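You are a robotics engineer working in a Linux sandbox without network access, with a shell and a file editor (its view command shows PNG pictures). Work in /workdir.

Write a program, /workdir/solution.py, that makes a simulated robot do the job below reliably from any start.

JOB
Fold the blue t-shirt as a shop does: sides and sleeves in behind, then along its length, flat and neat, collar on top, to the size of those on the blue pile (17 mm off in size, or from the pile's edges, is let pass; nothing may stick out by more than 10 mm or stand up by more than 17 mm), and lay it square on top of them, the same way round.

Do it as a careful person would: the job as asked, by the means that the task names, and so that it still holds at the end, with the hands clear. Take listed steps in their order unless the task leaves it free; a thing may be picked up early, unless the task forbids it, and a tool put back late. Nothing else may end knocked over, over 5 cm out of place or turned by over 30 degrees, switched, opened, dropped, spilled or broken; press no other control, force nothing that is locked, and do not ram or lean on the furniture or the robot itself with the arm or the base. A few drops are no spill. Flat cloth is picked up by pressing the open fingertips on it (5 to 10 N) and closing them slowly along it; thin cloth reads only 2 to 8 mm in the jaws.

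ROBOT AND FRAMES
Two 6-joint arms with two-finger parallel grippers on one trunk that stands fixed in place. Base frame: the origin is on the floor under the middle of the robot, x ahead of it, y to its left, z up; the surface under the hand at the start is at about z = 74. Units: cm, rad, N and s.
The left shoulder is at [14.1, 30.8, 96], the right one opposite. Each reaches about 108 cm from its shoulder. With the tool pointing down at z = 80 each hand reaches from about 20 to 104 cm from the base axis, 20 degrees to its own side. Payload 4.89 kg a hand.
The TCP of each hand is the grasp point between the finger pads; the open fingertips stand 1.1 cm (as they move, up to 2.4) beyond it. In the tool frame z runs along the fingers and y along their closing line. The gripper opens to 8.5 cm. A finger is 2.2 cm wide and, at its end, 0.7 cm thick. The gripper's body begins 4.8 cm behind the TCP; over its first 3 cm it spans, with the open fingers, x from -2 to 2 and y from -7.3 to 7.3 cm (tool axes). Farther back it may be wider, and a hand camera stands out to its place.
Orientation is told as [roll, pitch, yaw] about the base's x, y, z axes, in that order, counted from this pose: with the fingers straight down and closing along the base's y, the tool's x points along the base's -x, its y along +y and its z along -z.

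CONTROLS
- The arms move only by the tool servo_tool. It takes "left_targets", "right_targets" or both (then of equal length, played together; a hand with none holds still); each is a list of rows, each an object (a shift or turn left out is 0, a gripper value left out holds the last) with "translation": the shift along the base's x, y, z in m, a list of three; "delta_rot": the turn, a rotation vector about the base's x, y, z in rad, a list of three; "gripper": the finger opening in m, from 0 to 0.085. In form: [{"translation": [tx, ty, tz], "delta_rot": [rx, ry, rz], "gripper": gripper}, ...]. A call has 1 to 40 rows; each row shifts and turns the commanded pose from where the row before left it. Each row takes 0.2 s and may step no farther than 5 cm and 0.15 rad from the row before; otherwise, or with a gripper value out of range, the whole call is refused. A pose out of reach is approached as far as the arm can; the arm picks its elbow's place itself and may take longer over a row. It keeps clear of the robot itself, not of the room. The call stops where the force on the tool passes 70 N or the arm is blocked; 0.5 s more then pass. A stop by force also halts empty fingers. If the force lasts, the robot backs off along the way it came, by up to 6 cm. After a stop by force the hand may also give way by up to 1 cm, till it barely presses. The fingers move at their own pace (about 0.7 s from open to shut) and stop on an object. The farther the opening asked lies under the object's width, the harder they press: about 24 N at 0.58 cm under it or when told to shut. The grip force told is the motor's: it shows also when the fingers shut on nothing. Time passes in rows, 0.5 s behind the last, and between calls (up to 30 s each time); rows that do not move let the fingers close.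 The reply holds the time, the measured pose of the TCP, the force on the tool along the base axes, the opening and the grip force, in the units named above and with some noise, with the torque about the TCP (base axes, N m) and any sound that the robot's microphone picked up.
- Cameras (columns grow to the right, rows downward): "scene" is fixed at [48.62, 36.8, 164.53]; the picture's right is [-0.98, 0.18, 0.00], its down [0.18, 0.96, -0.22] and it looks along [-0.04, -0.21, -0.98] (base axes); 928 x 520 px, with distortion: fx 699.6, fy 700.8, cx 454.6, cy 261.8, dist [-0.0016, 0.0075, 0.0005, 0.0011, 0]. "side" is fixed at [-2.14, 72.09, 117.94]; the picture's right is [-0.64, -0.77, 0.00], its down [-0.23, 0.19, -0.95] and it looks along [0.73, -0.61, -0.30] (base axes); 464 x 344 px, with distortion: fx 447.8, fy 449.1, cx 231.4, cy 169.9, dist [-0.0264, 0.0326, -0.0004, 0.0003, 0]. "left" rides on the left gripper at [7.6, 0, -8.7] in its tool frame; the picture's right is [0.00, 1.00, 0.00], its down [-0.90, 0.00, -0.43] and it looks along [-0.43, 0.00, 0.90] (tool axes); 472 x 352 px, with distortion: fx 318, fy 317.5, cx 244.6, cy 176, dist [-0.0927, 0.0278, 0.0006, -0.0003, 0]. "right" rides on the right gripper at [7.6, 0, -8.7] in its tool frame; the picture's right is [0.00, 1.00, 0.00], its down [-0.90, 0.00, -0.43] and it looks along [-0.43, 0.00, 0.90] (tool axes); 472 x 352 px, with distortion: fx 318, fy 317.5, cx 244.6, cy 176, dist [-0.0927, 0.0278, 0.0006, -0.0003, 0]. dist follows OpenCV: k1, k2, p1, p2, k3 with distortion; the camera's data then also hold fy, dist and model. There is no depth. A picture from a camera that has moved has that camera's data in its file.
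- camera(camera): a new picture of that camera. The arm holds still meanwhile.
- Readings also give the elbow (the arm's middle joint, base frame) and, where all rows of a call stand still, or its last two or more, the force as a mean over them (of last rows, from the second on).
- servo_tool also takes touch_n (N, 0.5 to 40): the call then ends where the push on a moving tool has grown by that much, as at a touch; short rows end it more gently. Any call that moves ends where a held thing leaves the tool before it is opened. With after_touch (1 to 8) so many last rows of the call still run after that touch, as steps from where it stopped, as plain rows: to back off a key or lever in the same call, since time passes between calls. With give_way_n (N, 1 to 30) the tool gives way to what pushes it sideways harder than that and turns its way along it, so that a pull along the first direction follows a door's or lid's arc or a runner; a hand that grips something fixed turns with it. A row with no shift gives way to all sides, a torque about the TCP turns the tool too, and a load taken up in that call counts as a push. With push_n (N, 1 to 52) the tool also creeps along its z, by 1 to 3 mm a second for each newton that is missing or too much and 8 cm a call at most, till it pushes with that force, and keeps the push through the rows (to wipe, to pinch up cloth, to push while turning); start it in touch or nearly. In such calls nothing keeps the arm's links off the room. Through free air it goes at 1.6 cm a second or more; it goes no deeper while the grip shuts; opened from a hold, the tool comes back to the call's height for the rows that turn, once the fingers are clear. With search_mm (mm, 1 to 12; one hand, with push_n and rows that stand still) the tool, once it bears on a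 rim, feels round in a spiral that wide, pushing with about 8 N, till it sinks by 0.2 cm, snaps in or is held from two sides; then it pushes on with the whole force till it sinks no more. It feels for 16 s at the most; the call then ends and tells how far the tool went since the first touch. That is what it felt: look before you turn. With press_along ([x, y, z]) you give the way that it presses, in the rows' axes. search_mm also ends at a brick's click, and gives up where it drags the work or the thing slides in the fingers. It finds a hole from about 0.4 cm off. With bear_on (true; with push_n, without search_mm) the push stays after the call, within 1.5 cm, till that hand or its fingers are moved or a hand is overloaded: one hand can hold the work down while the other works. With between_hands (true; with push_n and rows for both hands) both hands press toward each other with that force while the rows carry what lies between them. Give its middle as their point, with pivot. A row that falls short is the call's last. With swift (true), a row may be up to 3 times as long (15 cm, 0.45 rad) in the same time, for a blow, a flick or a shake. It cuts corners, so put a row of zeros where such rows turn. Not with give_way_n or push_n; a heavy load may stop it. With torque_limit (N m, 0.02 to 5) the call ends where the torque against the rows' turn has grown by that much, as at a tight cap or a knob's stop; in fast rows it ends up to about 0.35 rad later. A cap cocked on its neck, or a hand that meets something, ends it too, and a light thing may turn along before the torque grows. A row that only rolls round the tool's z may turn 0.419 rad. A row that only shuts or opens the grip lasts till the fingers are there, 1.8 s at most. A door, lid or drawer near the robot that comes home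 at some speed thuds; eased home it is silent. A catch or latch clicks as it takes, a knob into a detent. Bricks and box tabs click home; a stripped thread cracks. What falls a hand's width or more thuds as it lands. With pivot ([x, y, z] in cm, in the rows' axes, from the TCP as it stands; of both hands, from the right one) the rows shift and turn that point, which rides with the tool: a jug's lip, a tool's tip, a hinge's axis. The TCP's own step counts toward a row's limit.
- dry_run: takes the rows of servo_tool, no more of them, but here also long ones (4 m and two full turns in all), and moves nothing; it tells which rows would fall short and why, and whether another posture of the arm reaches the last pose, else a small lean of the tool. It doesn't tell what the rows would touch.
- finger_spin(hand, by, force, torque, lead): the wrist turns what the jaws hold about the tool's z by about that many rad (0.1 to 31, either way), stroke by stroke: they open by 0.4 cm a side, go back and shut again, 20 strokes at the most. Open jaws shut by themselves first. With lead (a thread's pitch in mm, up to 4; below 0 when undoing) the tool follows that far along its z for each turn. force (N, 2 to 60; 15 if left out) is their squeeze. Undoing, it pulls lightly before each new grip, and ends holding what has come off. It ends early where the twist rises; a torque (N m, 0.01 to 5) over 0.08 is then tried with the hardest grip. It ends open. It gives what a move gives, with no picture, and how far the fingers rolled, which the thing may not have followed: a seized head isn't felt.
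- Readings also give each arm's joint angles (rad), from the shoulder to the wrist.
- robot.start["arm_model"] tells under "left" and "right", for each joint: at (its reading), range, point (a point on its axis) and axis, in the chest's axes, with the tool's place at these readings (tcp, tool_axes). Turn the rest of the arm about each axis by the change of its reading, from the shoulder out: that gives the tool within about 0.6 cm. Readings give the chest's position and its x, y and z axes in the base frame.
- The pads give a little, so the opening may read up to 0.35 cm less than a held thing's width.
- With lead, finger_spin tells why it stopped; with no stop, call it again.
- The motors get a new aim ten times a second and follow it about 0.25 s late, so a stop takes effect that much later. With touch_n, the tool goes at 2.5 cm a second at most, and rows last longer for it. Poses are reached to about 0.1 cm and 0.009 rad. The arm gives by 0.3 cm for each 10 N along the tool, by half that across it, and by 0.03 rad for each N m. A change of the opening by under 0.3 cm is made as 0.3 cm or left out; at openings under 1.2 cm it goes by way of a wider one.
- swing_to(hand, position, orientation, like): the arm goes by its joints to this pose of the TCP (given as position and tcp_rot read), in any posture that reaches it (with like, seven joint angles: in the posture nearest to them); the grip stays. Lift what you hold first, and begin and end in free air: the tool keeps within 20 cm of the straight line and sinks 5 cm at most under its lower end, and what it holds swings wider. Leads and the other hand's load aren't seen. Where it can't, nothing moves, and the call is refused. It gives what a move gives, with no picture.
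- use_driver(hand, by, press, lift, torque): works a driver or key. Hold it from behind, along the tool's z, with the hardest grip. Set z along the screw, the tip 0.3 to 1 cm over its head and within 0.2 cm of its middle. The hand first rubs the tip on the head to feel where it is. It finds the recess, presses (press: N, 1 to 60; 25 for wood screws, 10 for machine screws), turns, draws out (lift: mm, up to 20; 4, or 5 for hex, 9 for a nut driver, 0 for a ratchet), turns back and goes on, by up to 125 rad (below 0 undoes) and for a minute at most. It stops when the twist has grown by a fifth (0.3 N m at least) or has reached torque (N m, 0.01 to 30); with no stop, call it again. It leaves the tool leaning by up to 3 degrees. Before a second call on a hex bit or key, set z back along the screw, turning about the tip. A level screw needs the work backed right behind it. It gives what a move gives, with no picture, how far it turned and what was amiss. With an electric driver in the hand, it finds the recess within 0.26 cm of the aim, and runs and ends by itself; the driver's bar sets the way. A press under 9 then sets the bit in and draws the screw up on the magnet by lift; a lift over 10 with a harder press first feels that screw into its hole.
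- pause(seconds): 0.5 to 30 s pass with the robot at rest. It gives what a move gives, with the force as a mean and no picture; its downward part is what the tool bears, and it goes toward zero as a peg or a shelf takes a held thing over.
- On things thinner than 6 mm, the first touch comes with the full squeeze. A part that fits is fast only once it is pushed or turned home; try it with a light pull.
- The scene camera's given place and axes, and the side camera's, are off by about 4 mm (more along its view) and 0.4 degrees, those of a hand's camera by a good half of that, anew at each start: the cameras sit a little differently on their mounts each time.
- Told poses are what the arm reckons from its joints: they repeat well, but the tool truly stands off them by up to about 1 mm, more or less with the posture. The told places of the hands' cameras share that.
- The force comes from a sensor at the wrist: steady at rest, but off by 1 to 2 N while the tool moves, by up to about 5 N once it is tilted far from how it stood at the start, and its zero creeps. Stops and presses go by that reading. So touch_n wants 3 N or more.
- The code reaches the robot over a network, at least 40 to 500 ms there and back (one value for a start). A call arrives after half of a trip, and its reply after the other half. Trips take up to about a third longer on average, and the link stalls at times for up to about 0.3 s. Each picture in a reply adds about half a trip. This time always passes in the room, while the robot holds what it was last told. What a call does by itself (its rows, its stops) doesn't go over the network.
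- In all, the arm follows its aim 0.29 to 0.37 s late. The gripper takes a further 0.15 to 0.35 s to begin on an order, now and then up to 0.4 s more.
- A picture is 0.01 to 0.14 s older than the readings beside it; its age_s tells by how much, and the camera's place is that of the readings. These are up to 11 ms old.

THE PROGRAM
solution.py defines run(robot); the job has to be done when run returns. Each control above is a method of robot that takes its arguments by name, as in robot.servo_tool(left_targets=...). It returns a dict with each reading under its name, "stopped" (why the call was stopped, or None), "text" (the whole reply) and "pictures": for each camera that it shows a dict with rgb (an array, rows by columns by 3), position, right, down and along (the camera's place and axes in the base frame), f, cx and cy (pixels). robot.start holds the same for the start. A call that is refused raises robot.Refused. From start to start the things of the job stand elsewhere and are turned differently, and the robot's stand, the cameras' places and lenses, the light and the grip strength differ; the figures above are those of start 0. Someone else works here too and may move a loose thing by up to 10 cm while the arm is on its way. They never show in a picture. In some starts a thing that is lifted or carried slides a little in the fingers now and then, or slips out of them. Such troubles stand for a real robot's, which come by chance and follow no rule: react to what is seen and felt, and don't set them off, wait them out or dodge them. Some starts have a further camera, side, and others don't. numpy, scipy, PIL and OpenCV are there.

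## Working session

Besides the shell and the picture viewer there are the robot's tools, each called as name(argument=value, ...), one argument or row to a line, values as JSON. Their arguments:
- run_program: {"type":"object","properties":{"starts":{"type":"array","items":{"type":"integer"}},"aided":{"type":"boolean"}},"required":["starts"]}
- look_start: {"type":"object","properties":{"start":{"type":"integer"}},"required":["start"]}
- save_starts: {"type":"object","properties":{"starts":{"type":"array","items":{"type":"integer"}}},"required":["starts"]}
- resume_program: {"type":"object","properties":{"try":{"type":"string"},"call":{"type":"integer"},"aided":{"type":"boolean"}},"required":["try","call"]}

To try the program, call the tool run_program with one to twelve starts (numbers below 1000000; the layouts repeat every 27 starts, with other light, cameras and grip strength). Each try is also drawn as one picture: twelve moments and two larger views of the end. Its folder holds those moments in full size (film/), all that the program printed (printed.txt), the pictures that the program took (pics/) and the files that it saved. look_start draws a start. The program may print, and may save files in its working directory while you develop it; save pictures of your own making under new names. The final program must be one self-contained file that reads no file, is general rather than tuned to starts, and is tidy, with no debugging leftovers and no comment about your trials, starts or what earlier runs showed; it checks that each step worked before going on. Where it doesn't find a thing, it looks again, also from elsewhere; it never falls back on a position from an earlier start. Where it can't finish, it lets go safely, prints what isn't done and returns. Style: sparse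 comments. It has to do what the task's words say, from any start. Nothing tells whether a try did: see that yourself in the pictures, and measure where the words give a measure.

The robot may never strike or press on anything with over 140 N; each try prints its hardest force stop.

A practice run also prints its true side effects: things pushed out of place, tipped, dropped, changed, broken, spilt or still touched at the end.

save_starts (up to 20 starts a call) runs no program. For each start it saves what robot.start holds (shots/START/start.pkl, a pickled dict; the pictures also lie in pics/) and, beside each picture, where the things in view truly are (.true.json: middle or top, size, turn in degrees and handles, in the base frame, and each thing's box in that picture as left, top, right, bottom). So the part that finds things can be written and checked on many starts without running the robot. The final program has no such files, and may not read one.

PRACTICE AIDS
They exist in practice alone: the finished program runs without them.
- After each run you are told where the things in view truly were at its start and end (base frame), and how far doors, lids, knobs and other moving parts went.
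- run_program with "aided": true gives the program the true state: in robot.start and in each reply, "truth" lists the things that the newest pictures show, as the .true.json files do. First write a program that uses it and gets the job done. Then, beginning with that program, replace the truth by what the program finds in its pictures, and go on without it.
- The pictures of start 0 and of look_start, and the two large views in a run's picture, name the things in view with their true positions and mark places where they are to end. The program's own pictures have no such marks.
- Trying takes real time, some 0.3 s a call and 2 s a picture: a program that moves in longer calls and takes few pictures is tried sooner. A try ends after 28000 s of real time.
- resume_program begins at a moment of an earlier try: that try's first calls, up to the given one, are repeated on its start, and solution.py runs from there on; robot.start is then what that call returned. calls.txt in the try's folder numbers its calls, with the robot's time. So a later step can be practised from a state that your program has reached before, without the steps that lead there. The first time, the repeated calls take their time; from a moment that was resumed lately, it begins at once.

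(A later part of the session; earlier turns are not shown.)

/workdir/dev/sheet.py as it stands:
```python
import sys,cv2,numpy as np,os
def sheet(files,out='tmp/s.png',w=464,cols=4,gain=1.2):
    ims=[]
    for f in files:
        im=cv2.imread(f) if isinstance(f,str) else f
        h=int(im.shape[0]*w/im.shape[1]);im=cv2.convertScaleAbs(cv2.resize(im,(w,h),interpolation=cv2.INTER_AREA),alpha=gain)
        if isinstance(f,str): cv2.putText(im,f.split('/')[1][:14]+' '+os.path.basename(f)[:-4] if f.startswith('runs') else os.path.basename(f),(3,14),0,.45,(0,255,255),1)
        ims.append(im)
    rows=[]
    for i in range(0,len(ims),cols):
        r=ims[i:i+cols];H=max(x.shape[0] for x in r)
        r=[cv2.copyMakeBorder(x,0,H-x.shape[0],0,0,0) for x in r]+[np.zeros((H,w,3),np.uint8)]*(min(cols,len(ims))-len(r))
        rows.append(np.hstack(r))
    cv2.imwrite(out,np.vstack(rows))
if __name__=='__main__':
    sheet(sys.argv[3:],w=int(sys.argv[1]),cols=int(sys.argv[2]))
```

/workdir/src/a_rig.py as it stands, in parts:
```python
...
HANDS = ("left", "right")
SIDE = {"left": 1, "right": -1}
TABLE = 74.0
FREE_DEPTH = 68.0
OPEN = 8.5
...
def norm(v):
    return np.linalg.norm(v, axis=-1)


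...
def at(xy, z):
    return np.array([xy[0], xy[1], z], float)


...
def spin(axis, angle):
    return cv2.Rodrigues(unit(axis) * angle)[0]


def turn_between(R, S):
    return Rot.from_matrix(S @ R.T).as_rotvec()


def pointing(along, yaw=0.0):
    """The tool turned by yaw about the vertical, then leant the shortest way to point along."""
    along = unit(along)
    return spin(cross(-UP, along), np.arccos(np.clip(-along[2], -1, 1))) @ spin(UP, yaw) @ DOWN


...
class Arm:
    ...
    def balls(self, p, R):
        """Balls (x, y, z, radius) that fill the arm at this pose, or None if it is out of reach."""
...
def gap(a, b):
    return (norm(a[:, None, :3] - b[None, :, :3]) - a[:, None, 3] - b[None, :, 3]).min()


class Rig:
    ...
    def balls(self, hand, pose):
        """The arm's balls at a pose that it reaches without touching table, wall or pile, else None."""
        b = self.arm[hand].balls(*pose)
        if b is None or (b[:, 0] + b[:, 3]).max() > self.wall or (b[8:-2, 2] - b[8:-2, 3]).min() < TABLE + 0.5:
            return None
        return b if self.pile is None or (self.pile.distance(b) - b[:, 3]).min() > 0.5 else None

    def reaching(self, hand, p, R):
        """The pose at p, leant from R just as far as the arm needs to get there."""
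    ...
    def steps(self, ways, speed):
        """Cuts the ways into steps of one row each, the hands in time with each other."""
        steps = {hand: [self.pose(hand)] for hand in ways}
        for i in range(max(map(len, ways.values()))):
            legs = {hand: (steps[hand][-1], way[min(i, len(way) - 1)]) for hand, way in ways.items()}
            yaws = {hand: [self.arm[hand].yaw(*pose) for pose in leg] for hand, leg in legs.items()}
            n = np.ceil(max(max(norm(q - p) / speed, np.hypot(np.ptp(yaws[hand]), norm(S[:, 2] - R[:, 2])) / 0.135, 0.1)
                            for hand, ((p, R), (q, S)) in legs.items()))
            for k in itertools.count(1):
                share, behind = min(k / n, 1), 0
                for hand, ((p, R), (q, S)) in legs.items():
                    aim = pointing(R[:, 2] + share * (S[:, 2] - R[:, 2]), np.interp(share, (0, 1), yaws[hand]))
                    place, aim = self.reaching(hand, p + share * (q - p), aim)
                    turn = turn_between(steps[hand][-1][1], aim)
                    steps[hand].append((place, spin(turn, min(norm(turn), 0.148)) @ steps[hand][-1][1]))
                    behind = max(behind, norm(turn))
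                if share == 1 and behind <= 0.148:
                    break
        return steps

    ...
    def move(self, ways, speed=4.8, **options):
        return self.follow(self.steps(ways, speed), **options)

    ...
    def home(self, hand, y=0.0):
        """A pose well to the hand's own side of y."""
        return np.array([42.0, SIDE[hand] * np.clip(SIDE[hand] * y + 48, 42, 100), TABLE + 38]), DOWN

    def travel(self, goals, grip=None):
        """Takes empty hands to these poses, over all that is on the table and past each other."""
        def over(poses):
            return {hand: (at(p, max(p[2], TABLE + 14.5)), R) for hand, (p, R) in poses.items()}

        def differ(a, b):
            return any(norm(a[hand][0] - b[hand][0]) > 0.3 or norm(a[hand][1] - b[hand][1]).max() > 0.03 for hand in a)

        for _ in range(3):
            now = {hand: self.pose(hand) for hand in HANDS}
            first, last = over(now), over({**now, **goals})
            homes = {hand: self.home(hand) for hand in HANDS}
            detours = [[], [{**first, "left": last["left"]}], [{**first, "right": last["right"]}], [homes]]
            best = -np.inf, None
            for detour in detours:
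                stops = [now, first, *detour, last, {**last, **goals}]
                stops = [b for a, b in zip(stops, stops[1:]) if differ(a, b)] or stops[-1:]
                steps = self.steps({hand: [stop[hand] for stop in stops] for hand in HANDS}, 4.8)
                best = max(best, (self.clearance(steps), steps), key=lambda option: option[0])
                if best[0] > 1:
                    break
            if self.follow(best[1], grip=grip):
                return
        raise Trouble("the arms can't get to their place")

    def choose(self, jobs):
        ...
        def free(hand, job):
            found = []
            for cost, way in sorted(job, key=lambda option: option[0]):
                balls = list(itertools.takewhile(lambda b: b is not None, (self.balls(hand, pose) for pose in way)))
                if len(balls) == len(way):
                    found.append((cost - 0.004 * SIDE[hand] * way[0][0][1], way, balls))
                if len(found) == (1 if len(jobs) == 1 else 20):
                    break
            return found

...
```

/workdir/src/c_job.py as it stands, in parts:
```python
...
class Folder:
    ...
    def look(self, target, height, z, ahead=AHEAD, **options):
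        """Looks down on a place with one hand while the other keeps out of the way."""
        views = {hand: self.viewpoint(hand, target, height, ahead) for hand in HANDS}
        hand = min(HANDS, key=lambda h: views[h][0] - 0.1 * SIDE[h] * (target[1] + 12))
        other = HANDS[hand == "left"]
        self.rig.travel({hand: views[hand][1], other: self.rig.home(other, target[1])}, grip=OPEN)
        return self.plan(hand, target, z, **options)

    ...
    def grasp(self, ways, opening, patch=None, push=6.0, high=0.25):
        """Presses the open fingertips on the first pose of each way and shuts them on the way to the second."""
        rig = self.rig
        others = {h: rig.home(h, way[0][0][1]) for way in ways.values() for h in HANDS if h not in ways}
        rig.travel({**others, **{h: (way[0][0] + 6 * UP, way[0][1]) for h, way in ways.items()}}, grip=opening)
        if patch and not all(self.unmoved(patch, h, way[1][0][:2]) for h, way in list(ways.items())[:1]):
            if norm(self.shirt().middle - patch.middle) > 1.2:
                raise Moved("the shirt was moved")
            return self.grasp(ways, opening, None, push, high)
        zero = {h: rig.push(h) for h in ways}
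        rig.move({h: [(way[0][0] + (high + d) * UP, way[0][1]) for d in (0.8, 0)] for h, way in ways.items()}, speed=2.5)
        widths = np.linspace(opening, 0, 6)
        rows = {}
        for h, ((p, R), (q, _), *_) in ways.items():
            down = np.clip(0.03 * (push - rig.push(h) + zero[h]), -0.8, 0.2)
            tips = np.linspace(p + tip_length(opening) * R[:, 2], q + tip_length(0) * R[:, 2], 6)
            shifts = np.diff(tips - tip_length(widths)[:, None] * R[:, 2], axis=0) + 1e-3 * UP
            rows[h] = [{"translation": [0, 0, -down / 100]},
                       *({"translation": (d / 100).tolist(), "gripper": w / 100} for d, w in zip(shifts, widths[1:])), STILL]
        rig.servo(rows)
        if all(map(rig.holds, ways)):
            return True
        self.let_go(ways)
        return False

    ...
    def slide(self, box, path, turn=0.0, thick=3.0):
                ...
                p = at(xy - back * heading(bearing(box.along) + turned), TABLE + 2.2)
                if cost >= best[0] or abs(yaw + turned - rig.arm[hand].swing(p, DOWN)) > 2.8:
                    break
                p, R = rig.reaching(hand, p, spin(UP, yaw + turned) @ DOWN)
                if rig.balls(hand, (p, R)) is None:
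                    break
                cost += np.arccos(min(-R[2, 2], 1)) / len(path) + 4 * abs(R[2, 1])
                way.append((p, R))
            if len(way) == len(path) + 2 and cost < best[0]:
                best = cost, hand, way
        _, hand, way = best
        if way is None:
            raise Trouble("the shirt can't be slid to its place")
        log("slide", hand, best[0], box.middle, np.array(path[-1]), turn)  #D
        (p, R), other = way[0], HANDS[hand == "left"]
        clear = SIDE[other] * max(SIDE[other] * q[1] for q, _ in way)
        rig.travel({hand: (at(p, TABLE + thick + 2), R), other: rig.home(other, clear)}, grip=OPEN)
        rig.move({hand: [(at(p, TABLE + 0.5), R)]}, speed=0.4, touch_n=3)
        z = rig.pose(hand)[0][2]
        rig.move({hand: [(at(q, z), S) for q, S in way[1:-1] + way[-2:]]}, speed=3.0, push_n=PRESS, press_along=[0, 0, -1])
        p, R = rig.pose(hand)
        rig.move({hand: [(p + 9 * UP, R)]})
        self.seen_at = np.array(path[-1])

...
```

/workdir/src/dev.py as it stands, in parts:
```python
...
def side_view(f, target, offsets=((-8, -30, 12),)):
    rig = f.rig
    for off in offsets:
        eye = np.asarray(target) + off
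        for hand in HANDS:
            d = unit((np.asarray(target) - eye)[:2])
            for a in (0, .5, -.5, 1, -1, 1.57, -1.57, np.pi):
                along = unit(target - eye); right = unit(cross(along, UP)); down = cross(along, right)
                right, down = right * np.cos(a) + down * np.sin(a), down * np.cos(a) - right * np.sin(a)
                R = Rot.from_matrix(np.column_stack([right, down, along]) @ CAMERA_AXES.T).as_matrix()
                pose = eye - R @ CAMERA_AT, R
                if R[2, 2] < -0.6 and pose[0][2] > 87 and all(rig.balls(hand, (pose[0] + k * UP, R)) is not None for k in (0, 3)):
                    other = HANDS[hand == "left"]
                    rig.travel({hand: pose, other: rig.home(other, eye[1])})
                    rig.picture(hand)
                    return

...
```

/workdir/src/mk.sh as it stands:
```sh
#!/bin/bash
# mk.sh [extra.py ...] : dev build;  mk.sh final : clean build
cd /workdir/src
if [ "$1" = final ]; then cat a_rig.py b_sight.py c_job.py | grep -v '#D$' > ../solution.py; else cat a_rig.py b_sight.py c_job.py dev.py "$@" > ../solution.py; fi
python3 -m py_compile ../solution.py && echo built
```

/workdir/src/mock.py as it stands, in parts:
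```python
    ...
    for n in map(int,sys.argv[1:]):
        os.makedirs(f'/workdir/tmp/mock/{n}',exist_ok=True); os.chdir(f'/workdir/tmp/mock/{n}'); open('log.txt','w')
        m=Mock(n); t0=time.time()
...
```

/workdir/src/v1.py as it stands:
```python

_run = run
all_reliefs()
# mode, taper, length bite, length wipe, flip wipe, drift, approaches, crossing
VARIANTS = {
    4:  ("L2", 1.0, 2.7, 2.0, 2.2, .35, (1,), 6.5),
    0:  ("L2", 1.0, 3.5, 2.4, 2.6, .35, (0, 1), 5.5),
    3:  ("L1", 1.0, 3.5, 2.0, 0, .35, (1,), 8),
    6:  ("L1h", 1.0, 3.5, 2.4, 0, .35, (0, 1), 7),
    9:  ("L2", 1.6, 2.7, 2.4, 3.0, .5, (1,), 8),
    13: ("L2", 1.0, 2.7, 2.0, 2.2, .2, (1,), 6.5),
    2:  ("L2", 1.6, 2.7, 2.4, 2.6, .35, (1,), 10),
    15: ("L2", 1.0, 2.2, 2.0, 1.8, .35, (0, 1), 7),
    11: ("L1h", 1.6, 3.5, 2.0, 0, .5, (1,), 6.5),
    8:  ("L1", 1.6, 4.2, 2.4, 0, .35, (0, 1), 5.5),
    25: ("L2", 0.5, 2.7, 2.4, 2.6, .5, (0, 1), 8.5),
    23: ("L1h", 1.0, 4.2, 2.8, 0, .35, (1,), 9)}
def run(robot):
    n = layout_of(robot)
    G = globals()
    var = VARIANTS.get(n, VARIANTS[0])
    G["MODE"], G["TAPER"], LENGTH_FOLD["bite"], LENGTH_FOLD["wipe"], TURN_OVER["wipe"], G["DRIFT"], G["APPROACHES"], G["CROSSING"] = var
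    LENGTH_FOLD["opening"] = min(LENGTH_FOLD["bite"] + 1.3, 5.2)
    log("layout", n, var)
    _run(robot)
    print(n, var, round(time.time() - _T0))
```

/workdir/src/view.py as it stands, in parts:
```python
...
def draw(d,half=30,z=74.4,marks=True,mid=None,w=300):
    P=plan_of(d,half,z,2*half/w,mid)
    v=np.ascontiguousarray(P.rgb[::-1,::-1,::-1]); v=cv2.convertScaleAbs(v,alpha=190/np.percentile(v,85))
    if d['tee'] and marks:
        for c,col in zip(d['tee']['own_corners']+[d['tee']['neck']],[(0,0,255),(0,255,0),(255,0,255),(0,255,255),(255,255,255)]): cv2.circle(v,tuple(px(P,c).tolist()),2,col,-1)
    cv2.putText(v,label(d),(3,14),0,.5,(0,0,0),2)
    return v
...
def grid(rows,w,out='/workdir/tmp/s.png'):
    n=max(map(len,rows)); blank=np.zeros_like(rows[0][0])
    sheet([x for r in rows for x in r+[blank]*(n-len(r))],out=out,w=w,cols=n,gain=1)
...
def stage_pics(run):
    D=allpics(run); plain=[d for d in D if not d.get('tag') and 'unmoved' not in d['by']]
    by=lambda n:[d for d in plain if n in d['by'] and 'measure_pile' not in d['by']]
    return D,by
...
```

```bash
cd /workdir; cat > tmp/ed.py <<'E'
class Ed:
    def __init__(s,p): s.p='/workdir/src/'+p; s.s=open(s.p).read()
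    def rep(s,a,b,all=False):
        assert a in s.s,a
        s.s=s.s.replace(a,b) if all else s.s.replace(a,b,1)
    def between(s,a,b,new):
        i=s.s.index(a); j=s.s.index(b,i); s.s=s.s[:i]+new+s.s[j:]
    def __enter__(s): return s
    def __exit__(s,t,*a):
        if t is None: open(s.p,'w').write(s.s)
E
python3 - <<'E'
import sys; sys.path.insert(0,'/workdir/tmp')
from ed import Ed
with Ed('a_rig.py') as e:
    e.between('            for k in itertools.count(1):','        return steps','''            for share in np.arange(1, n + 1) / n:
                aims = {hand: self.reaching(hand, p + share * (q - p), pointing(
                    R[:, 2] + share * (S[:, 2] - R[:, 2]), np.interp(share, (0, 1), yaws[hand])))
                    for hand, ((p, R), (q, S)) in legs.items()}
                turns = {hand: turn_between(steps[hand][-1][1], S) for hand, (_, S) in aims.items()}
                parts = int(max(map(norm, turns.values())) / 0.148) + 1
                for hand, turn in turns.items():
                    p, R = steps[hand][-1]
                    steps[hand] += [(p + k * (aims[hand][0] - p), spin(turn, k * norm(turn)) @ R)
                                    for k in np.arange(1, parts + 1) / parts]
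''')
    e.rep('''                if len(balls) == len(way):
''','''                if len(balls) == len(way) and (len(jobs) > 1 or self.spares_other(hand, way)):
''')
    e.rep('''    def travel(self''','''    def park(self, hand, way):
        """Where the other hand waits while this one goes that way."""
        other = OTHER[hand]
        return self.home(other, SIDE[other] * max(SIDE[other] * p[1] for p, _ in way))

    def spares_other(self, hand, way):
        idle = self.arm[OTHER[hand]].balls(*self.park(hand, way))
        return all(gap(idle, self.arm[hand].balls(*pose)) > 1 for pose in way)

    def travel(self''')
    e.rep('''SIDE = {"left": 1, "right": -1}
''','''SIDE = {"left": 1, "right": -1}
OTHER = {"left": "right", "right": "left"}
''')
with Ed('c_job.py') as e:
    e.rep('''        other = HANDS[hand == "left"]
        self.rig.travel({hand: views[hand][1], other: self.rig.home(other, target[1])}, grip=OPEN)''','''        self.rig.travel({hand: views[hand][1], OTHER[hand]: self.rig.home(OTHER[hand], target[1])}, grip=OPEN)''')
    e.rep('''others = {h: rig.home(h, way[0][0][1]) for way in ways.values() for h in HANDS if h not in ways}''','''others = {OTHER[h]: rig.park(h, way) for h, way in ways.items()}''')
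    e.rep('''if len(way) == len(path) + 2 and cost < best[0]:''','''if len(way) == len(path) + 2 and cost < best[0] and rig.spares_other(hand, way):''')
    e.between('''        (p, R), other = way[0], HANDS[hand == "left"]''','''        rig.move({hand: [(at(p, TABLE + 0.5)''','''        p, R = way[0]
        rig.travel({hand: (at(p, TABLE + thick + 2), R), OTHER[hand]: rig.park(hand, way)}, grip=OPEN)
''')
with Ed('dev.py') as e:
    e.rep('''for k in (0, 3)):''','''for k in (0, 3)) and rig.spares_other(hand, [pose]):''')
    e.rep('''other: rig.home(other, eye[1])''','''other: rig.park(hand, [pose])''')
E
src/mk.sh v1.py; (python3 src/mock.py 4 0 3 6 9 13 2 15 11 8 25 23 1 5 > tmp/m1.txt 2>&1 &  python3 src/mock.py 7 10 12 14 16 17 18 19 20 21 22 24 26 > tmp/m2.txt 2>&1; wait); cut -c1-400 tmp/m1.txt tmp/m2.txt | grep -v "^[0-9]* ('L"; for n in $(seq 0 26); do echo -n "$n:$(grep "off stage" tmp/mock/$n/log.txt | tail -1 | sed 's/.*stage \(.\).*/\1/') "; done
```

```text
built
4 t=244 calls 142 cpu 6 clear 2.5 slides 2
0 t=257 calls 142 cpu 6 clear 2.5 slides 2
3 t=234 calls 140 cpu 5 clear 2.7 slides 2
6 t=241 calls 144 cpu 6 clear 3.1 slides 2
9 t=264 calls 150 cpu 7 clear 2.4 slides 3
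13 t=262 calls 156 cpu 7 clear 2.7 slides 3
2 t=254 calls 147 cpu 8 clear 1.7 slides 3
15 t=262 calls 146 cpu 8 clear 2.7 slides 3
11 t=235 calls 138 cpu 6 clear 3.4 slides 2
8 t=242 calls 136 cpu 6 clear 2.9 slides 2
25 t=255 calls 142 cpu 8 clear 2.1 slides 2
23 t=228 calls 136 cpu 6 clear 2.5 slides 2
1 t=253 calls 138 cpu 7 clear 1.1 slides 2
5 t=260 calls 145 cpu 6 clear 2.7 slides 2
7 t=260 calls 144 cpu 6 clear 2.5 slides 2
10 t=260 calls 145 cpu 6 clear 2.5 slides 2
12 t=255 calls 144 cpu 6 clear 2.5 slides 2
14 t=263 calls 146 cpu 7 clear 2.5 slides 3
16 t=263 calls 146 cpu 7 clear 2.5 slides 3
17 t=255 calls 144 cpu 6 clear 1.7 slides 2
18 t=259 calls 145 cpu 6 clear 2.5 slides 2
19 t=251 calls 140 cpu 7 clear 2.7 slides 2
20 t=257 calls 142 cpu 6 clear 2.6 slides 2
21 t=254 calls 144 cpu 6 clear 2.4 slides 2
22 t=254 calls 142 cpu 8 clear 2.5 slides 2
24 t=261 calls 145 cpu 8 clear 2.6 slides 2 ('hang_and_lay', 32, 15, -100.0, [('r', [89.0, -14.0, 118.0], [0.3, 0.1, -0.95], 'reach')])
26 t=249 calls 138 cpu 6 clear 2.2 slides 2
0:0 1:0 2:1 3:1 4:1 5:0 6:0 7:0 8:0 9:1 10:0 11:1 12:0 13:1 14:0 15:0 16:0 17:0 18:0 19:0 20:0 21:0 22:0 23:1 24:0 25:0 26:0 
```

run_program(
  starts=[58,54,57,60,63,67,56,69,65,62,79,77],
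  aided=true,
)

```text
start 58: the program ran to its end; ended at 277 s after 90 calls; force stops 0; side effects: none; picture: runs/016_start58/film.png
truly, at the start (base frame, cm): blue t-shirt middle [63.6, 10.2, 76.6], its own corners (two of the hem, then the upper outer ends) [[65.3, 9.6, 74.1], [61.8, 15.3, 74.1], [59.6, 18.8, 74.5], [70.3, 3.0, 74.1]], the middle of its top edge [63.3, 21.7, 74.1], 24% lying open; folded blue t-shirt middle [68.2, 47.5, 79.2], turned -92.0 degrees; folded blue t-shirt middle [68.5, 46.8, 77.1], turned -91.0 degrees; folded blue t-shirt middle [69.1, 47.2, 75.0], turned -93.0 degrees
truly, at the end (base frame, cm): blue t-shirt middle [62.7, -3.1, 74.6], its own corners (two of the hem, then the upper outer ends) [[49.5, -13.2, 74.2], [43.9, 13.6, 74.6], [75.2, 13.8, 74.1], [69.3, -17.1, 74.5]], the middle of its top edge [81.1, -7.0, 74.2], 83% lying open; folded blue t-shirt middle [68.2, 47.5, 79.2], turned -92.0 degrees; folded blue t-shirt middle [68.5, 46.8, 77.1], turned -91.0 degrees
Not done: the shirt could not be spread
4 ('L2', 1.0, 2.7, 2.0, 2.2, 0.35, (1,), 6.5) 2842

start 54: the program ran to its end; ended at 262 s after 136 calls; force stops 0; side effects: none; picture: runs/016_start54/film.png
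truly, at the start (base frame, cm): blue t-shirt middle [62.8, 36.5, 76.6], its own corners (two of the hem, then the upper outer ends) [[64.7, 36.4, 74.1], [59.7, 40.8, 74.1], [56.5, 43.6, 74.5], [71.4, 31.5, 74.1]], the middle of its top edge [59.2, 47.4, 74.1], 24% lying open; folded blue t-shirt middle [51.5, 77.9, 79.2], turned -85.0 degrees; folded blue t-shirt middle [52.2, 77.7, 77.1], turned -84.0 degrees; folded blue t-shirt middle [52.7, 78.1, 75.0], turned -86.0 degrees
truly, at the end (base frame, cm): blue t-shirt middle [50.7, 78.6, 81.6], its own corners (two of the hem, then the upper outer ends) [[59.8, 81.4, 81.7], [59.9, 77.6, 81.4], [53.7, 84.2, 82.6], [53.2, 84.3, 81.1]], the middle of its top edge [61.6, 79.7, 80.8], 25% lying open; folded blue t-shirt middle [49.8, 77.6, 79.2], turned -83.0 degrees
8 ('L1', 1.6, 4.2, 2.4, 0, 0.35, (0, 1), 5.5) 2544

start 57: the program ran to its end; ended at 261 s after 142 calls; force stops 0; side effects: none; picture: runs/016_start57/film.png
truly, at the start (base frame, cm): blue t-shirt middle [54.9, 31.4, 76.6], its own corners (two of the hem, then the upper outer ends) [[56.8, 31.0, 74.1], [52.6, 36.2, 74.1], [49.9, 39.5, 74.5], [62.5, 25.1, 74.1]], the middle of its top edge [53.3, 42.8, 74.1], 24% lying open; folded blue t-shirt middle [57.2, 65.9, 79.2], turned -116.0 degrees; folded blue t-shirt middle [57.0, 65.5, 77.1], turned -114.0 degrees; folded blue t-shirt middle [57.7, 65.9, 75.0], turned -117.0 degrees
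truly, at the end (base frame, cm): blue t-shirt middle [55.4, 65.6, 81.7], its own corners (two of the hem, then the upper outer ends) [[65.7, 63.1, 80.9], [58.5, 61.4, 81.0], [57.3, 64.7, 81.9], [58.9, 61.3, 81.2]], the middle of its top edge [63.3, 58.0, 80.4], 26% lying open; folded blue t-shirt middle [56.2, 66.3, 79.2], turned -116.0 degrees; folded blue t-shirt middle [57.0, 65.5, 77.1], turned -114.0 degrees; folded blue t-shirt middle [57.7, 65.9, 75.0], turned -117.0 degrees
22 ('L2', 1.0, 3.5, 2.4, 2.6, 0.35, (0, 1), 5.5) 2519

start 60: the program ran to its end; ended at 258 s after 140 calls; force stops 0; side effects: none; picture: runs/016_start60/film.png
truly, at the start (base frame, cm): blue t-shirt middle [62.9, -6.8, 76.6], its own corners (two of the hem, then the upper outer ends) [[64.5, -7.8, 74.1], [62.3, -1.5, 74.1], [60.8, 2.5, 74.5], [68.0, -15.3, 74.1]], the middle of its top edge [65.1, 4.5, 74.1], 24% lying open; folded blue t-shirt middle [59.5, 34.8, 79.2], turned -108.0 degrees; folded blue t-shirt middle [59.5, 33.8, 77.1], turned -107.0 degrees; folded blue t-shirt middle [60.2, 34.4, 75.0], turned -110.0 degrees
truly, at the end (base frame, cm): blue t-shirt middle [58.5, 34.7, 81.5], its own corners (two of the hem, then the upper outer ends) [[68.7, 32.3, 81.2], [68.4, 28.9, 81.4], [62.9, 39.4, 81.7], [59.9, 31.0, 81.2]], the middle of its top edge [66.4, 29.4, 81.3], 27% lying open; folded blue t-shirt middle [59.4, 34.8, 79.2], turned -108.0 degrees; folded blue t-shirt middle [59.5, 33.8, 77.1], turned -107.0 degrees; folded blue t-shirt middle [60.2, 34.4, 75.0], turned -110.0 degrees
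17 ('L2', 1.0, 3.5, 2.4, 2.6, 0.35, (0, 1), 5.5) 2539

start 63: the program ran to its end; ended at 327 s after 144 calls; force stops 0; side effects: none; picture: runs/016_start63/film.png
truly, at the start (base frame, cm): blue t-shirt middle [41.5, 42.3, 76.6], its own corners (two of the hem, then the upper outer ends) [[43.2, 41.6, 74.1], [40.0, 47.4, 74.1], [37.9, 51.1, 74.5], [47.9, 34.7, 74.1]], the middle of its top edge [41.8, 53.8, 74.1], 24% lying open; folded blue t-shirt middle [48.0, 84.3, 79.2], turned -94.0 degrees
truly, at the end (base frame, cm): blue t-shirt middle [47.4, 83.6, 81.8], its own corners (two of the hem, then the upper outer ends) [[58.1, 85.5, 81.9], [43.3, 79.5, 82.4], [52.0, 87.3, 81.9], [50.9, 80.6, 82.4]], the middle of its top edge [56.6, 80.0, 80.4], 25% lying open
22 ('L2', 1.0, 3.5, 2.4, 2.6, 0.35, (0, 1), 5.5) 2677

start 67: the program ran to its end; ended at 263 s after 96 calls; force stops 0; side effects: none; picture: runs/016_start67/film.png
truly, at the start (base frame, cm): blue t-shirt middle [77.5, -1.6, 76.6], its own corners (two of the hem, then the upper outer ends) [[79.2, -2.6, 74.1], [76.8, 3.7, 74.1], [75.3, 7.7, 74.5], [82.7, -10.0, 74.1]], the middle of its top edge [79.6, 9.7, 74.1], 24% lying open; folded blue t-shirt middle [71.7, 32.9, 79.2], turned -111.0 degrees; folded blue t-shirt middle [71.6, 32.1, 77.1], turned -110.0 degrees; folded blue t-shirt middle [72.3, 32.7, 75.0], turned -112.0 degrees
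truly, at the end (base frame, cm): blue t-shirt middle [73.8, -9.1, 74.4], its own corners (two of the hem, then the upper outer ends) [[95.0, 6.8, 75.1], [94.5, -24.1, 74.2], [60.7, -23.5, 75.4], [60.0, 5.4, 74.9]], the middle of its top edge [54.7, -8.7, 74.2], 88% lying open
Not done: the shirt could not be spread
17 ('L2', 1.0, 3.5, 2.4, 2.6, 0.35, (0, 1), 5.5) 2774

start 56: the program ran to its end; ended at 329 s after 98 calls; force stops 0; side effects: none; picture: runs/016_start56/film.png
truly, at the start (base frame, cm): blue t-shirt middle [81.1, -6.3, 76.6], its own corners (two of the hem, then the upper outer ends) [[82.7, -7.3, 74.1], [80.5, -1.0, 74.1], [79.0, 3.0, 74.5], [86.2, -14.7, 74.1]], the middle of its top edge [83.2, 5.0, 74.1], 24% lying open
truly, at the end (base frame, cm): blue t-shirt middle [70.9, -2.8, 74.8], its own corners (two of the hem, then the upper outer ends) [[56.8, 20.8, 75.1], [83.5, 13.2, 76.0], [90.0, -16.3, 74.8], [66.8, -7.7, 74.1]], the middle of its top edge [66.2, -19.5, 74.4], 75% lying open
Not done: the shirt could not be spread
17 ('L2', 1.0, 3.5, 2.4, 2.6, 0.35, (0, 1), 5.5) 3098

start 69: the program ran to its end; ended at 140 s after 60 calls; force stops 0; side effects: none; picture: runs/016_start69/film.png
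truly, at the start (base frame, cm): blue t-shirt middle [49.5, -19.5, 76.6], its own corners (two of the hem, then the upper outer ends) [[51.4, -19.5, 74.1], [46.1, -15.4, 74.1], [42.7, -12.8, 74.5], [58.3, -23.9, 74.1]], the middle of its top edge [45.2, -8.8, 74.1], 24% lying open; folded blue t-shirt middle [42.2, 21.7, 79.2], turned -96.0 degrees; folded blue t-shirt middle [42.4, 20.6, 77.1], turned -95.0 degrees; folded blue t-shirt middle [43.0, 21.0, 75.0], turned -97.0 degrees
truly, at the end (base frame, cm): blue t-shirt middle [67.1, -19.0, 74.8], its own corners (two of the hem, then the upper outer ends) [[44.4, -18.0, 76.1], [45.7, -14.9, 76.2], [78.0, -23.7, 75.8], [79.1, -14.7, 75.6]], the middle of its top edge [86.2, -20.7, 74.2], 50% lying open; folded blue t-shirt middle [42.2, 21.7, 79.2], turned -96.0 degrees; folded blue t-shirt middle [42.4, 20.6, 77.1], turned -95.0 degrees
Not done: the hands can't reach the fold
15 ('L2', 1.0, 2.2, 2.0, 1.8, 0.35, (0, 1), 7) 1588

start 65: the program ran to its end; ended at 328 s after 152 calls; force stops 0; side effects: none; picture: runs/016_start65/film.png
truly, at the start (base frame, cm): blue t-shirt middle [53.5, 35.7, 76.6], its own corners (two of the hem, then the upper outer ends) [[54.9, 34.4, 74.1], [54.1, 41.1, 74.1], [53.5, 45.2, 74.5], [56.6, 26.3, 74.1]], the middle of its top edge [58.1, 46.3, 74.1], 24% lying open; folded blue t-shirt middle [52.2, 73.4, 79.2], turned -105.0 degrees; folded blue t-shirt middle [52.2, 72.2, 77.1], turned -104.0 degrees; folded blue t-shirt middle [52.9, 72.8, 75.0], turned -106.0 degrees
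truly, at the end (base frame, cm): blue t-shirt middle [53.4, 72.4, 81.7], its own corners (two of the hem, then the upper outer ends) [[64.2, 71.5, 79.4], [63.1, 66.7, 79.7], [55.0, 66.6, 81.1], [57.1, 75.5, 82.5]], the middle of its top edge [60.0, 71.7, 82.9], 26% lying open; folded blue t-shirt middle [51.2, 73.7, 79.2], turned -105.0 degrees; folded blue t-shirt middle [52.2, 72.2, 77.1], turned -104.0 degrees
20 ('L2', 1.0, 3.5, 2.4, 2.6, 0.35, (0, 1), 5.5) 2874

start 62: the program ran to its end; ended at 174 s after 65 calls; force stops 0; side effects: none; picture: runs/016_start62/film.png
truly, at the start (base frame, cm): blue t-shirt middle [59.6, 47.4, 76.6], its own corners (two of the hem, then the upper outer ends) [[61.5, 47.0, 74.1], [57.3, 52.2, 74.1], [54.7, 55.5, 74.5], [67.1, 41.0, 74.1]], the middle of its top edge [58.1, 58.8, 74.1], 24% lying open; folded blue t-shirt middle [49.3, 78.3, 79.2], turned -90.0 degrees; folded blue t-shirt middle [49.9, 77.7, 77.1], turned -89.0 degrees; folded blue t-shirt middle [50.3, 78.1, 75.0], turned -92.0 degrees
truly, at the end (base frame, cm): blue t-shirt middle [58.3, -0.2, 74.5], its own corners (two of the hem, then the upper outer ends) [[35.4, -13.1, 75.2], [36.8, 14.4, 74.2], [68.2, 11.9, 74.1], [69.5, -22.8, 74.7]], the middle of its top edge [78.2, 1.0, 74.2], 92% lying open
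Not done: a side of the shirt could not be folded in
0 ('L2', 1.0, 3.5, 2.4, 2.6, 0.35, (0, 1), 5.5) 1754

start 79: the program ran to its end; ended at 236 s after 136 calls; force stops 0; side effects: none; picture: runs/016_start79/film.png
truly, at the start (base frame, cm): blue t-shirt middle [54.5, 33.0, 76.6], its own corners (two of the hem, then the upper outer ends) [[56.2, 32.2, 74.1], [53.0, 38.1, 74.1], [51.0, 41.8, 74.5], [60.8, 25.3, 74.1]], the middle of its top edge [54.9, 44.5, 74.1], 24% lying open; folded blue t-shirt middle [49.4, 72.5, 79.2], turned -116.0 degrees
truly, at the end (base frame, cm): blue t-shirt middle [48.9, 72.0, 81.5], its own corners (two of the hem, then the upper outer ends) [[56.1, 71.2, 81.8], [55.5, 67.6, 81.0], [48.8, 64.6, 81.2], [54.1, 74.0, 81.1]], the middle of its top edge [59.7, 66.9, 80.3], 29% lying open; folded blue t-shirt middle [49.5, 72.5, 79.2], turned -116.0 degrees; folded blue t-shirt middle [49.3, 72.1, 77.1], turned -115.0 degrees; folded blue t-shirt middle [50.0, 72.4, 75.0], turned -118.0 degrees
3 ('L1', 1.0, 3.5, 2.0, 0, 0.35, (1,), 8) 2369

start 77: the program ran to its end; ended at 251 s after 136 calls; force stops 0; side effects: none; picture: runs/016_start77/film.png
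truly, at the start (base frame, cm): blue t-shirt middle [66.1, 26.0, 76.6], its own corners (two of the hem, then the upper outer ends) [[67.7, 24.8, 74.1], [66.0, 31.3, 74.1], [64.9, 35.4, 74.5], [70.4, 17.0, 74.1]], the middle of its top edge [69.3, 37.0, 74.1], 24% lying open; folded blue t-shirt middle [63.5, 55.6, 79.2], turned -61.0 degrees; folded blue t-shirt middle [64.1, 54.7, 77.1], turned -60.0 degrees; folded blue t-shirt middle [64.3, 55.5, 75.0], turned -62.0 degrees
truly, at the end (base frame, cm): blue t-shirt middle [65.8, 50.5, 79.9], its own corners (two of the hem, then the upper outer ends) [[73.8, 44.0, 74.9], [75.4, 42.4, 75.2], [69.0, 42.4, 75.0], [67.9, 55.4, 80.8]], the middle of its top edge [72.5, 59.2, 80.4], 31% lying open; folded blue t-shirt middle [63.5, 55.6, 79.2], turned -61.0 degrees; folded blue t-shirt middle [64.1, 54.7, 77.1], turned -60.0 degrees; folded blue t-shirt middle [64.3, 55.5, 75.0], turned -62.0 degrees
23 ('L1h', 1.0, 4.2, 2.8, 0, 0.35, (1,), 9) 2351
```

```bash
cd /workdir; for s in 58 67 56 69 62 63 65; do echo "=== $s"; grep -v "^\[....\] #" runs/016_start$s/log.txt | cut -c1-170 | head -60; done
```

```text
=== 58
[   0] layout 4 ('L2', 1.0, 2.7, 2.0, 2.2, 0.35, (1,), 6.5)
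[   6] survey [[0.23, 38.8], [0.3, 39.2]] [([58.0, 9.0], 126, False, False, 0.74), ([68.0, 47.0], 391, True, True, 0.95), ([63.0, 5.0], 169, False, False, 0.71)]
[  19] pile [67.97, 47.57] -0.54 18.1 22.2 80.01 [0.35, -4.17]
[  19] edge, spot 39.2 [42.9, 0.0]
[  24] spread 0 333.44 [] None
[  31] changed 0.05 2095
[ 532] span 28.18
[ 716] spread 1 1199.32 [0.91, 0.82, 0.79] None
[ 716] flat? 29.89 42.17 [0.82, 0.87, 0.91, 0.99, 0.94, 0.87] [18.32, 20.97] 1199.32
[ 723] changed 0.02 2151
[1003] span 29.36
[1231] spread 2 1242.28 [0.89, 0.86, 0.83] None
[1231] flat? 30.8 38.56 [0.82, 0.85, 0.88, 0.88, 0.89, 0.85] [22.29, 20.88] 1242.28
[1237] changed 0.03 2142
[1300] spread 3 1196.2 [0.91, 0.84, 0.82] None
[1300] flat? 31.31 36.74 [0.77, 0.81, 0.85, 0.85, 0.85, 0.79] [21.22, 22.44] 1196.2
[1305] changed 0.08 2154
[1412] span 30.33
[1602] spread 4 1143.44 [0.86, 0.86, 0.81] None
[1602] flat? 33.42 38.58 [0.75, 0.9, 0.9, 0.84, 0.77, 0.73] [18.32, 16.81] 1143.44
[1610] changed 0.02 2159
[1884] span 27.99
[2085] spread 5 1240.56 [0.88, 0.81, 0.75] None
[2085] flat? 30.59 40.16 [0.85, 0.89, 0.89, 0.92, 0.89, 0.84] [20.57, 24.1] 1240.56
[2094] changed 0.03 2159
[2328] span 28.08
[2425] spread 6 1266.92 [0.87, 0.85, 0.77] None
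[2425] flat? 30.91 39.84 [0.86, 0.89, 0.94, 0.91, 0.92, 0.87] [21.32, 19.0] 1266.92
[2433] changed 0.02 2143
[2523] span 28.18
[2641] spread 7 1268.8 [0.86, 0.85, 0.78] None
[2648] changed 0.03 2154
[2737] span 28.81
=== 67
[   0] layout 17 ('L2', 1.0, 3.5, 2.4, 2.6, 0.35, (0, 1), 5.5)
[   7] survey [[0.15, 48.8], [0.3, 48.8]] [([71.0, 34.0], 325, False, True, 0.87), ([74.0, -1.0], 259, False, False, 0.72)]
[  20] pile [71.94, 32.98] -19.44 18.29 22.42 80.09 [0.35, -4.21]
[  20] edge, spot 48.8 [51.3, -8.38]
[  26] spread 0 337.92 [] None
[  32] changed 0.04 2105
[ 540] span 27.3
[ 707] spread 1 1198.28 [0.93, 0.82, 0.81] None
[ 707] flat? 29.32 42.11 [0.82, 0.87, 0.92, 0.99, 0.93, 0.88] [19.47, 20.7] 1198.28
[ 713] changed 0.03 2137
[1178] trouble the shirt slipped from the fingers or the arm was stopped
[1188] spread 2 270.64 [] None
[1198] changed 0.03 2159
[1376] span 38.86
[1457] spread 3 737.12 [0.76, 0.72] [89.96, -12.01]
[1468] changed 0.05 2128
[1744] span 33.7
[1883] spread 4 983.8 [0.92, 0.92, 0.8] None
[1883] flat? 34.03 34.08 [0.74, 0.64, 0.65, 0.67, 0.68, 0.68] [16.16, 16.28] 983.8
[1890] changed 0.05 2151
[2130] span 37.76
[2246] spread 5 1076.44 [0.93, 0.82, 0.82] None
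[2246] flat? 29.97 37.61 [0.88, 0.86, 0.83, 0.81, 0.8, 0.78] [20.8, 15.99] 1076.44
[2253] changed 0.04 2138
[2344] span 30.1
[2408] spread 6 1393.56 [0.96, 0.79, 0.78] None
[2408] flat? 31.25 42.55 [0.94, 0.99, 0.98, 0.97, 0.93, 0.91] [23.68, 23.72] 1393.56
[2416] changed 0.1 1804
[2499] span 29.35
[2571] spread 7 1304.0 [0.97, 0.8] None
[2571] flat? 31.4 42.12 [0.93, 0.98, 0.96, 0.97, 0.94, 0.9] [18.02, 18.98] 1304.0
[2577] changed 0.03 2151
[2695] span 29.21
=== 56
[   0] layout 17 ('L2', 1.0, 3.5, 2.4, 2.6, 0.35, (0, 1), 5.5)
[   7] survey [[0.18, 54.4], [0.3, 54.4]] [([76.0, -5.0], 182, False, False, 0.68)]
[  16] survey [[0.18, 54.4], [0.3, 54.4], [0.0, 62.4], [0.0, 62.8]] [([76.0, -5.0], 182, False, False, 0.68), ([91.0, 40.0], 389, True, True, 0.93), ([80.0, -7.0], 296, T
[  32] pile [91.08, 39.97] 7.62 18.19 22.44 80.32 [0.3, -3.91]
[  32] edge, spot 54.4 [56.9, 0.0]
[  39] spread 0 337.92 [] None
[  46] changed 0.02 2109
[ 577] span 27.07
[ 800] spread 1 1204.0 [0.92, 0.81, 0.81] None
[ 800] flat? 29.92 42.24 [0.84, 0.9, 0.96, 0.99, 0.94, 0.84] [18.91, 21.24] 1204.0
[ 808] changed 0.02 2159
[1130] span 31.37
[1231] trouble the shirt slipped from the fingers or the arm was stopped
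[1238] spread 2 492.28 [0.33] None
[1246] changed 0.06 2377
[1420] span 47.05
[1614] spread 3 940.72 [0.77, 0.76, 0.76] None
[1621] changed 0.02 2377
[1850] span 21.18
[2045] spread 4 1054.88 [0.81, 0.78, 0.76] None
[2054] changed 0.05 2127
[2196] span 20.98
[2334] spread 5 1022.6 [0.83, 0.82, 0.76] None
[2341] changed 0.02 2153
[2476] span 21.93
[2581] spread 6 1080.4 [0.8, 0.79, 0.78] [73.68, -5.68]
[2588] changed 0.03 2250
[2771] span 23.3
[2865] spread 7 997.12 [0.82, 0.81, 0.79] None
[2871] changed 0.02 2128
[3000] span 36.68
=== 69
[   0] layout 15 ('L2', 1.0, 2.2, 2.0, 1.8, 0.35, (0, 1), 7)
[   8] survey [[0.08, 23.6], [0.18, 24.0]] [([41.0, 22.0], 399, False, True, 0.93), ([42.0, 22.0], 421, False, True, 0.91), ([48.0, -19.0], 299, True, False, 0.74)]
[  24] pile [41.92, 21.81] -4.56 18.28 22.45 80.17 [0.36, -4.23]
[  24] edge, spot 24.0 [44.02, -17.19]
[  29] spread 0 337.36 [] None
[  36] changed 0.04 2108
[ 565] span 27.22
[ 763] spread 1 1179.72 [0.89, 0.81, 0.81] None
[ 763] flat? 30.28 41.8 [0.81, 0.86, 0.92, 0.99, 0.95, 0.86] [18.34, 20.55] 1179.72
[ 770] changed 0.08 2139
[1154] span 28.86
[1246] spread 2 1418.48 [0.96, 0.81, 0.77] None
[1246] flat? 31.72 43.09 [0.91, 0.95, 0.98, 1.01, 0.98, 0.94] [23.68, 23.79] 1418.48
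[1246] beyond 1 [7.81, 14.28]
[1252] changed 0.03 2080
[1363] beyond 1 [-0.28, 0.14]
[1363] first crease 0.01 -0.42
[1363] beyond -1 [7.6, 15.29]
[1370] changed 0.02 2061
[1561] beyond -1 [0.18, -0.14]
[1583] relief fold_sides
[1583] strip [65.83, -18.78] -4.04 17.46 43.87
=== 62
[   0] layout 0 ('L2', 1.0, 3.5, 2.4, 2.6, 0.35, (0, 1), 5.5)
[   7] survey [[0.3, 29.2], [0.3, 29.2]] [([48.0, 80.0], 347, False, True, 0.78), ([58.0, 48.0], 304, True, False, 0.72)]
[  25] pile [49.29, 78.8] 1.18 18.11 22.36 80.61 [0.37, -4.21]
[  25] edge, spot 29.2 [34.2, 0.0]
[  31] spread 0 341.84 [] None
[  42] changed 0.13 2302
[ 391] span 26.86
[ 604] spread 1 1112.88 [0.86, 0.85, 0.82] None
[ 615] changed 0.04 2146
[ 990] span 28.23
[1180] spread 2 1241.76 [0.9, 0.83, 0.79] None
[1180] flat? 29.46 43.25 [0.8, 0.85, 0.91, 0.99, 1.02, 0.92] [23.31, 20.9] 1241.76
[1186] changed 0.06 2145
[1273] span 26.31
[1382] spread 3 1404.2 [0.95, 0.8, 0.76] None
[1382] flat? 31.21 43.77 [0.92, 0.97, 1.0, 1.02, 1.0, 0.95] [20.53, 22.99] 1404.2
[1382] beyond 1 [7.7, 11.2]
[1390] changed 0.09 2059
[1464] beyond 1 [7.55, 9.84]
[1475] changed 0.11 2066
[1638] beyond 1 [7.55, 8.64]
[1647] changed 0.11 2053
[1751] beyond 1 [7.55, 7.64]
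=== 63
[   0] layout 22 ('L2', 1.0, 3.5, 2.4, 2.6, 0.35, (0, 1), 5.5)
[   7] survey [[0.22, 19.2], [0.19, 19.6]] [([41.0, 43.0], 295, True, False, 0.73), ([47.0, 84.0], 373, False, True, 0.83)]
[  24] pile [47.89, 84.15] -2.66 18.23 22.37 79.91 [0.36, -4.23]
[  24] edge, spot 19.2 [34.0, 0.0]
[  29] spread 0 331.36 [] None
[  39] changed 0.07 2116
[ 564] span 28.49
[ 772] spread 1 1243.24 [0.92, 0.83, 0.8] None
[ 772] flat? 29.48 41.93 [0.83, 0.89, 0.94, 0.99, 0.95, 0.91] [20.83, 20.55] 1243.24
[ 779] changed 0.03 2143
[1108] span 28.82
[1224] spread 2 1426.36 [0.94, 0.75, 0.74] None
[1224] flat? 31.4 43.13 [0.91, 0.95, 1.0, 1.01, 0.98, 0.94] [24.46, 23.53] 1426.36
[1224] beyond 1 [8.06, 15.8]
[1232] changed 0.01 2077
[1358] beyond 1 [-0.82, -0.27]
[1358] first crease 0.01 -1.03
[1358] beyond -1 [7.09, 13.71]
[1364] changed 0.02 2076
[1544] beyond -1 [0.46, 0.08]
[1565] relief fold_sides
[1565] strip [55.95, -0.53] 1.39 17.41 43.25
[1573] changed 0.02 2258
[1780] halved [66.09, -0.25] 3.06 17.84 22.63
[1799] relief fold_length
[1805] changed 0.13 2248
[2076] package [51.74, -2.09] 176.38 18.65 20.7 [-1.06, -3.75] 0.89
[2097] relief turn_over
[2097] off stage 0 -85.97 -22.19 -3.12 30.03
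[2097] slide left 1.2 [51.74, -2.09] [56.64, 13.14] -3.12
[2309] pile [47.84, 84.15] -2.58 18.13 22.31 79.91 [0.38, -4.2]
[2316] package [55.84, 13.26] -3.19 18.45 20.65 [-1.03, -3.68] 0.91
[2316] off stage 0 -70.47 -18.8 0.01 29.98
[2316] slide left -0.33 [55.84, 13.26] [77.79, 82.8] 0.01
[2466] package [77.87, 82.86] -2.31 18.43 20.55 [-0.84, -3.13] 0.91
[2466] off stage 0 0.06 0.13 -0.0 29.93
[2486] relief line_up
[2493] changed 0.04 2200
[2630] package [46.84, 83.55] -9.09 17.87 22.52 [-1.38, -3.42] 0.88
[2630] on pile [-0.65, -0.97] -6.5 [-0.79, -1.4]
[2674] relief check
=== 65
[   0] layout 20 ('L2', 1.0, 3.5, 2.4, 2.6, 0.35, (0, 1), 5.5)
[   6] survey [[0.27, 34.0], [0.28, 34.0]] [([49.0, 73.0], 291, False, True, 0.65), ([52.0, 38.0], 276, False, False, 0.74), ([53.0, 29.0], 140, False, False, 0.66)]
[  18] pile [52.09, 73.54] -13.24 18.29 22.41 80.86 [0.38, -4.21]
[  18] edge, spot 34.0 [39.0, 0.0]
[  22] spread 0 345.92 [] None
[  29] changed 0.04 2115
[ 608] span 28.75
[ 898] spread 1 1225.12 [0.9, 0.81, 0.81] None
[ 898] flat? 30.01 42.29 [0.82, 0.87, 0.92, 1.0, 0.95, 0.88] [19.9, 21.69] 1225.12
[ 905] changed 0.04 2145
[1158] span 29.77
[1265] spread 2 1346.36 [0.94, 0.82, 0.77] None
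[1265] flat? 31.6 42.7 [0.92, 0.92, 0.94, 1.01, 0.96, 0.93] [23.73, 19.88] 1346.36
[1271] changed 0.03 2159
[1356] span 30.07
[1464] spread 3 1332.56 [0.99, 0.8, 0.74] None
[1464] flat? 32.41 42.83 [0.92, 0.93, 0.98, 1.0, 0.97, 0.92] [19.15, 17.44] 1332.56
[1464] beyond 1 [8.16, 10.35]
[1472] changed 0.04 2091
[1715] beyond 1 [0.19, 0.19]
[1715] first crease -0.01 0.18
[1715] beyond -1 [8.19, 7.98]
[1722] changed 0.05 2070
[1885] beyond -1 [0.3, 1.3]
[1905] relief fold_sides
[1905] strip [60.37, -0.19] -2.31 17.93 43.44
[1915] changed 0.05 2275
[2144] halved [70.36, -0.74] -0.57 19.2 23.11
[2158] relief fold_length
[2165] changed 0.06 2232
[2362] package [54.07, -1.4] 175.58 20.37 19.39 [0.52, -5.05] 0.88
[2381] relief turn_over
[2381] off stage 0 -72.49 -10.81 2.99 29.9
[2381] slide left 1.14 [54.07, -1.4] [60.06, 13.44] 2.99
[2522] pile [52.05, 73.56] -13.34 18.25 22.32 80.86 [0.35, -4.14]
[2529] package [59.86, 13.31] -19.52 19.75 19.5 [0.38, -5.47] 0.89
[2529] off stage 0 -56.82 -8.41 0.11 29.91
[2529] slide left -0.22 [59.86, 13.31] [81.15, 66.65] 0.11
[2669] package [81.52, 66.51] -10.69 19.72 19.64 [0.6, -5.46] 0.87
[2669] off stage 0 -0.05 0.32 -0.05 29.98
[2689] relief line_up
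[2695] changed 0.03 2197
[2824] package [52.59, 73.13] -14.97 18.08 23.51 [0.35, -6.84] 0.91
[2824] on pile [-0.29, 0.62] -1.63 [-0.35, -0.74]
[2871] relief check
```

```bash
cd /workdir; cat > tmp/a3.py <<'E'
import sys; sys.path.insert(0,'/workdir/src')
from view import *
run=sys.argv[1]; S=list(map(int,sys.argv[2:])); rows=[]; w=200
for s in S:
    D,by=stage_pics(f'{run}_start{s}')
    rows.append([draw(d,31,w=w) for d in by('spread')][:9])
for k in range(0,len(rows),6): grid(rows[k:k+6],w,f'/workdir/tmp/s{k//6+1}.png')
E
python3 tmp/a3.py 016 58 67 56 63 65 62 54 57 60 69 79 77
```

```text
(no output)
```

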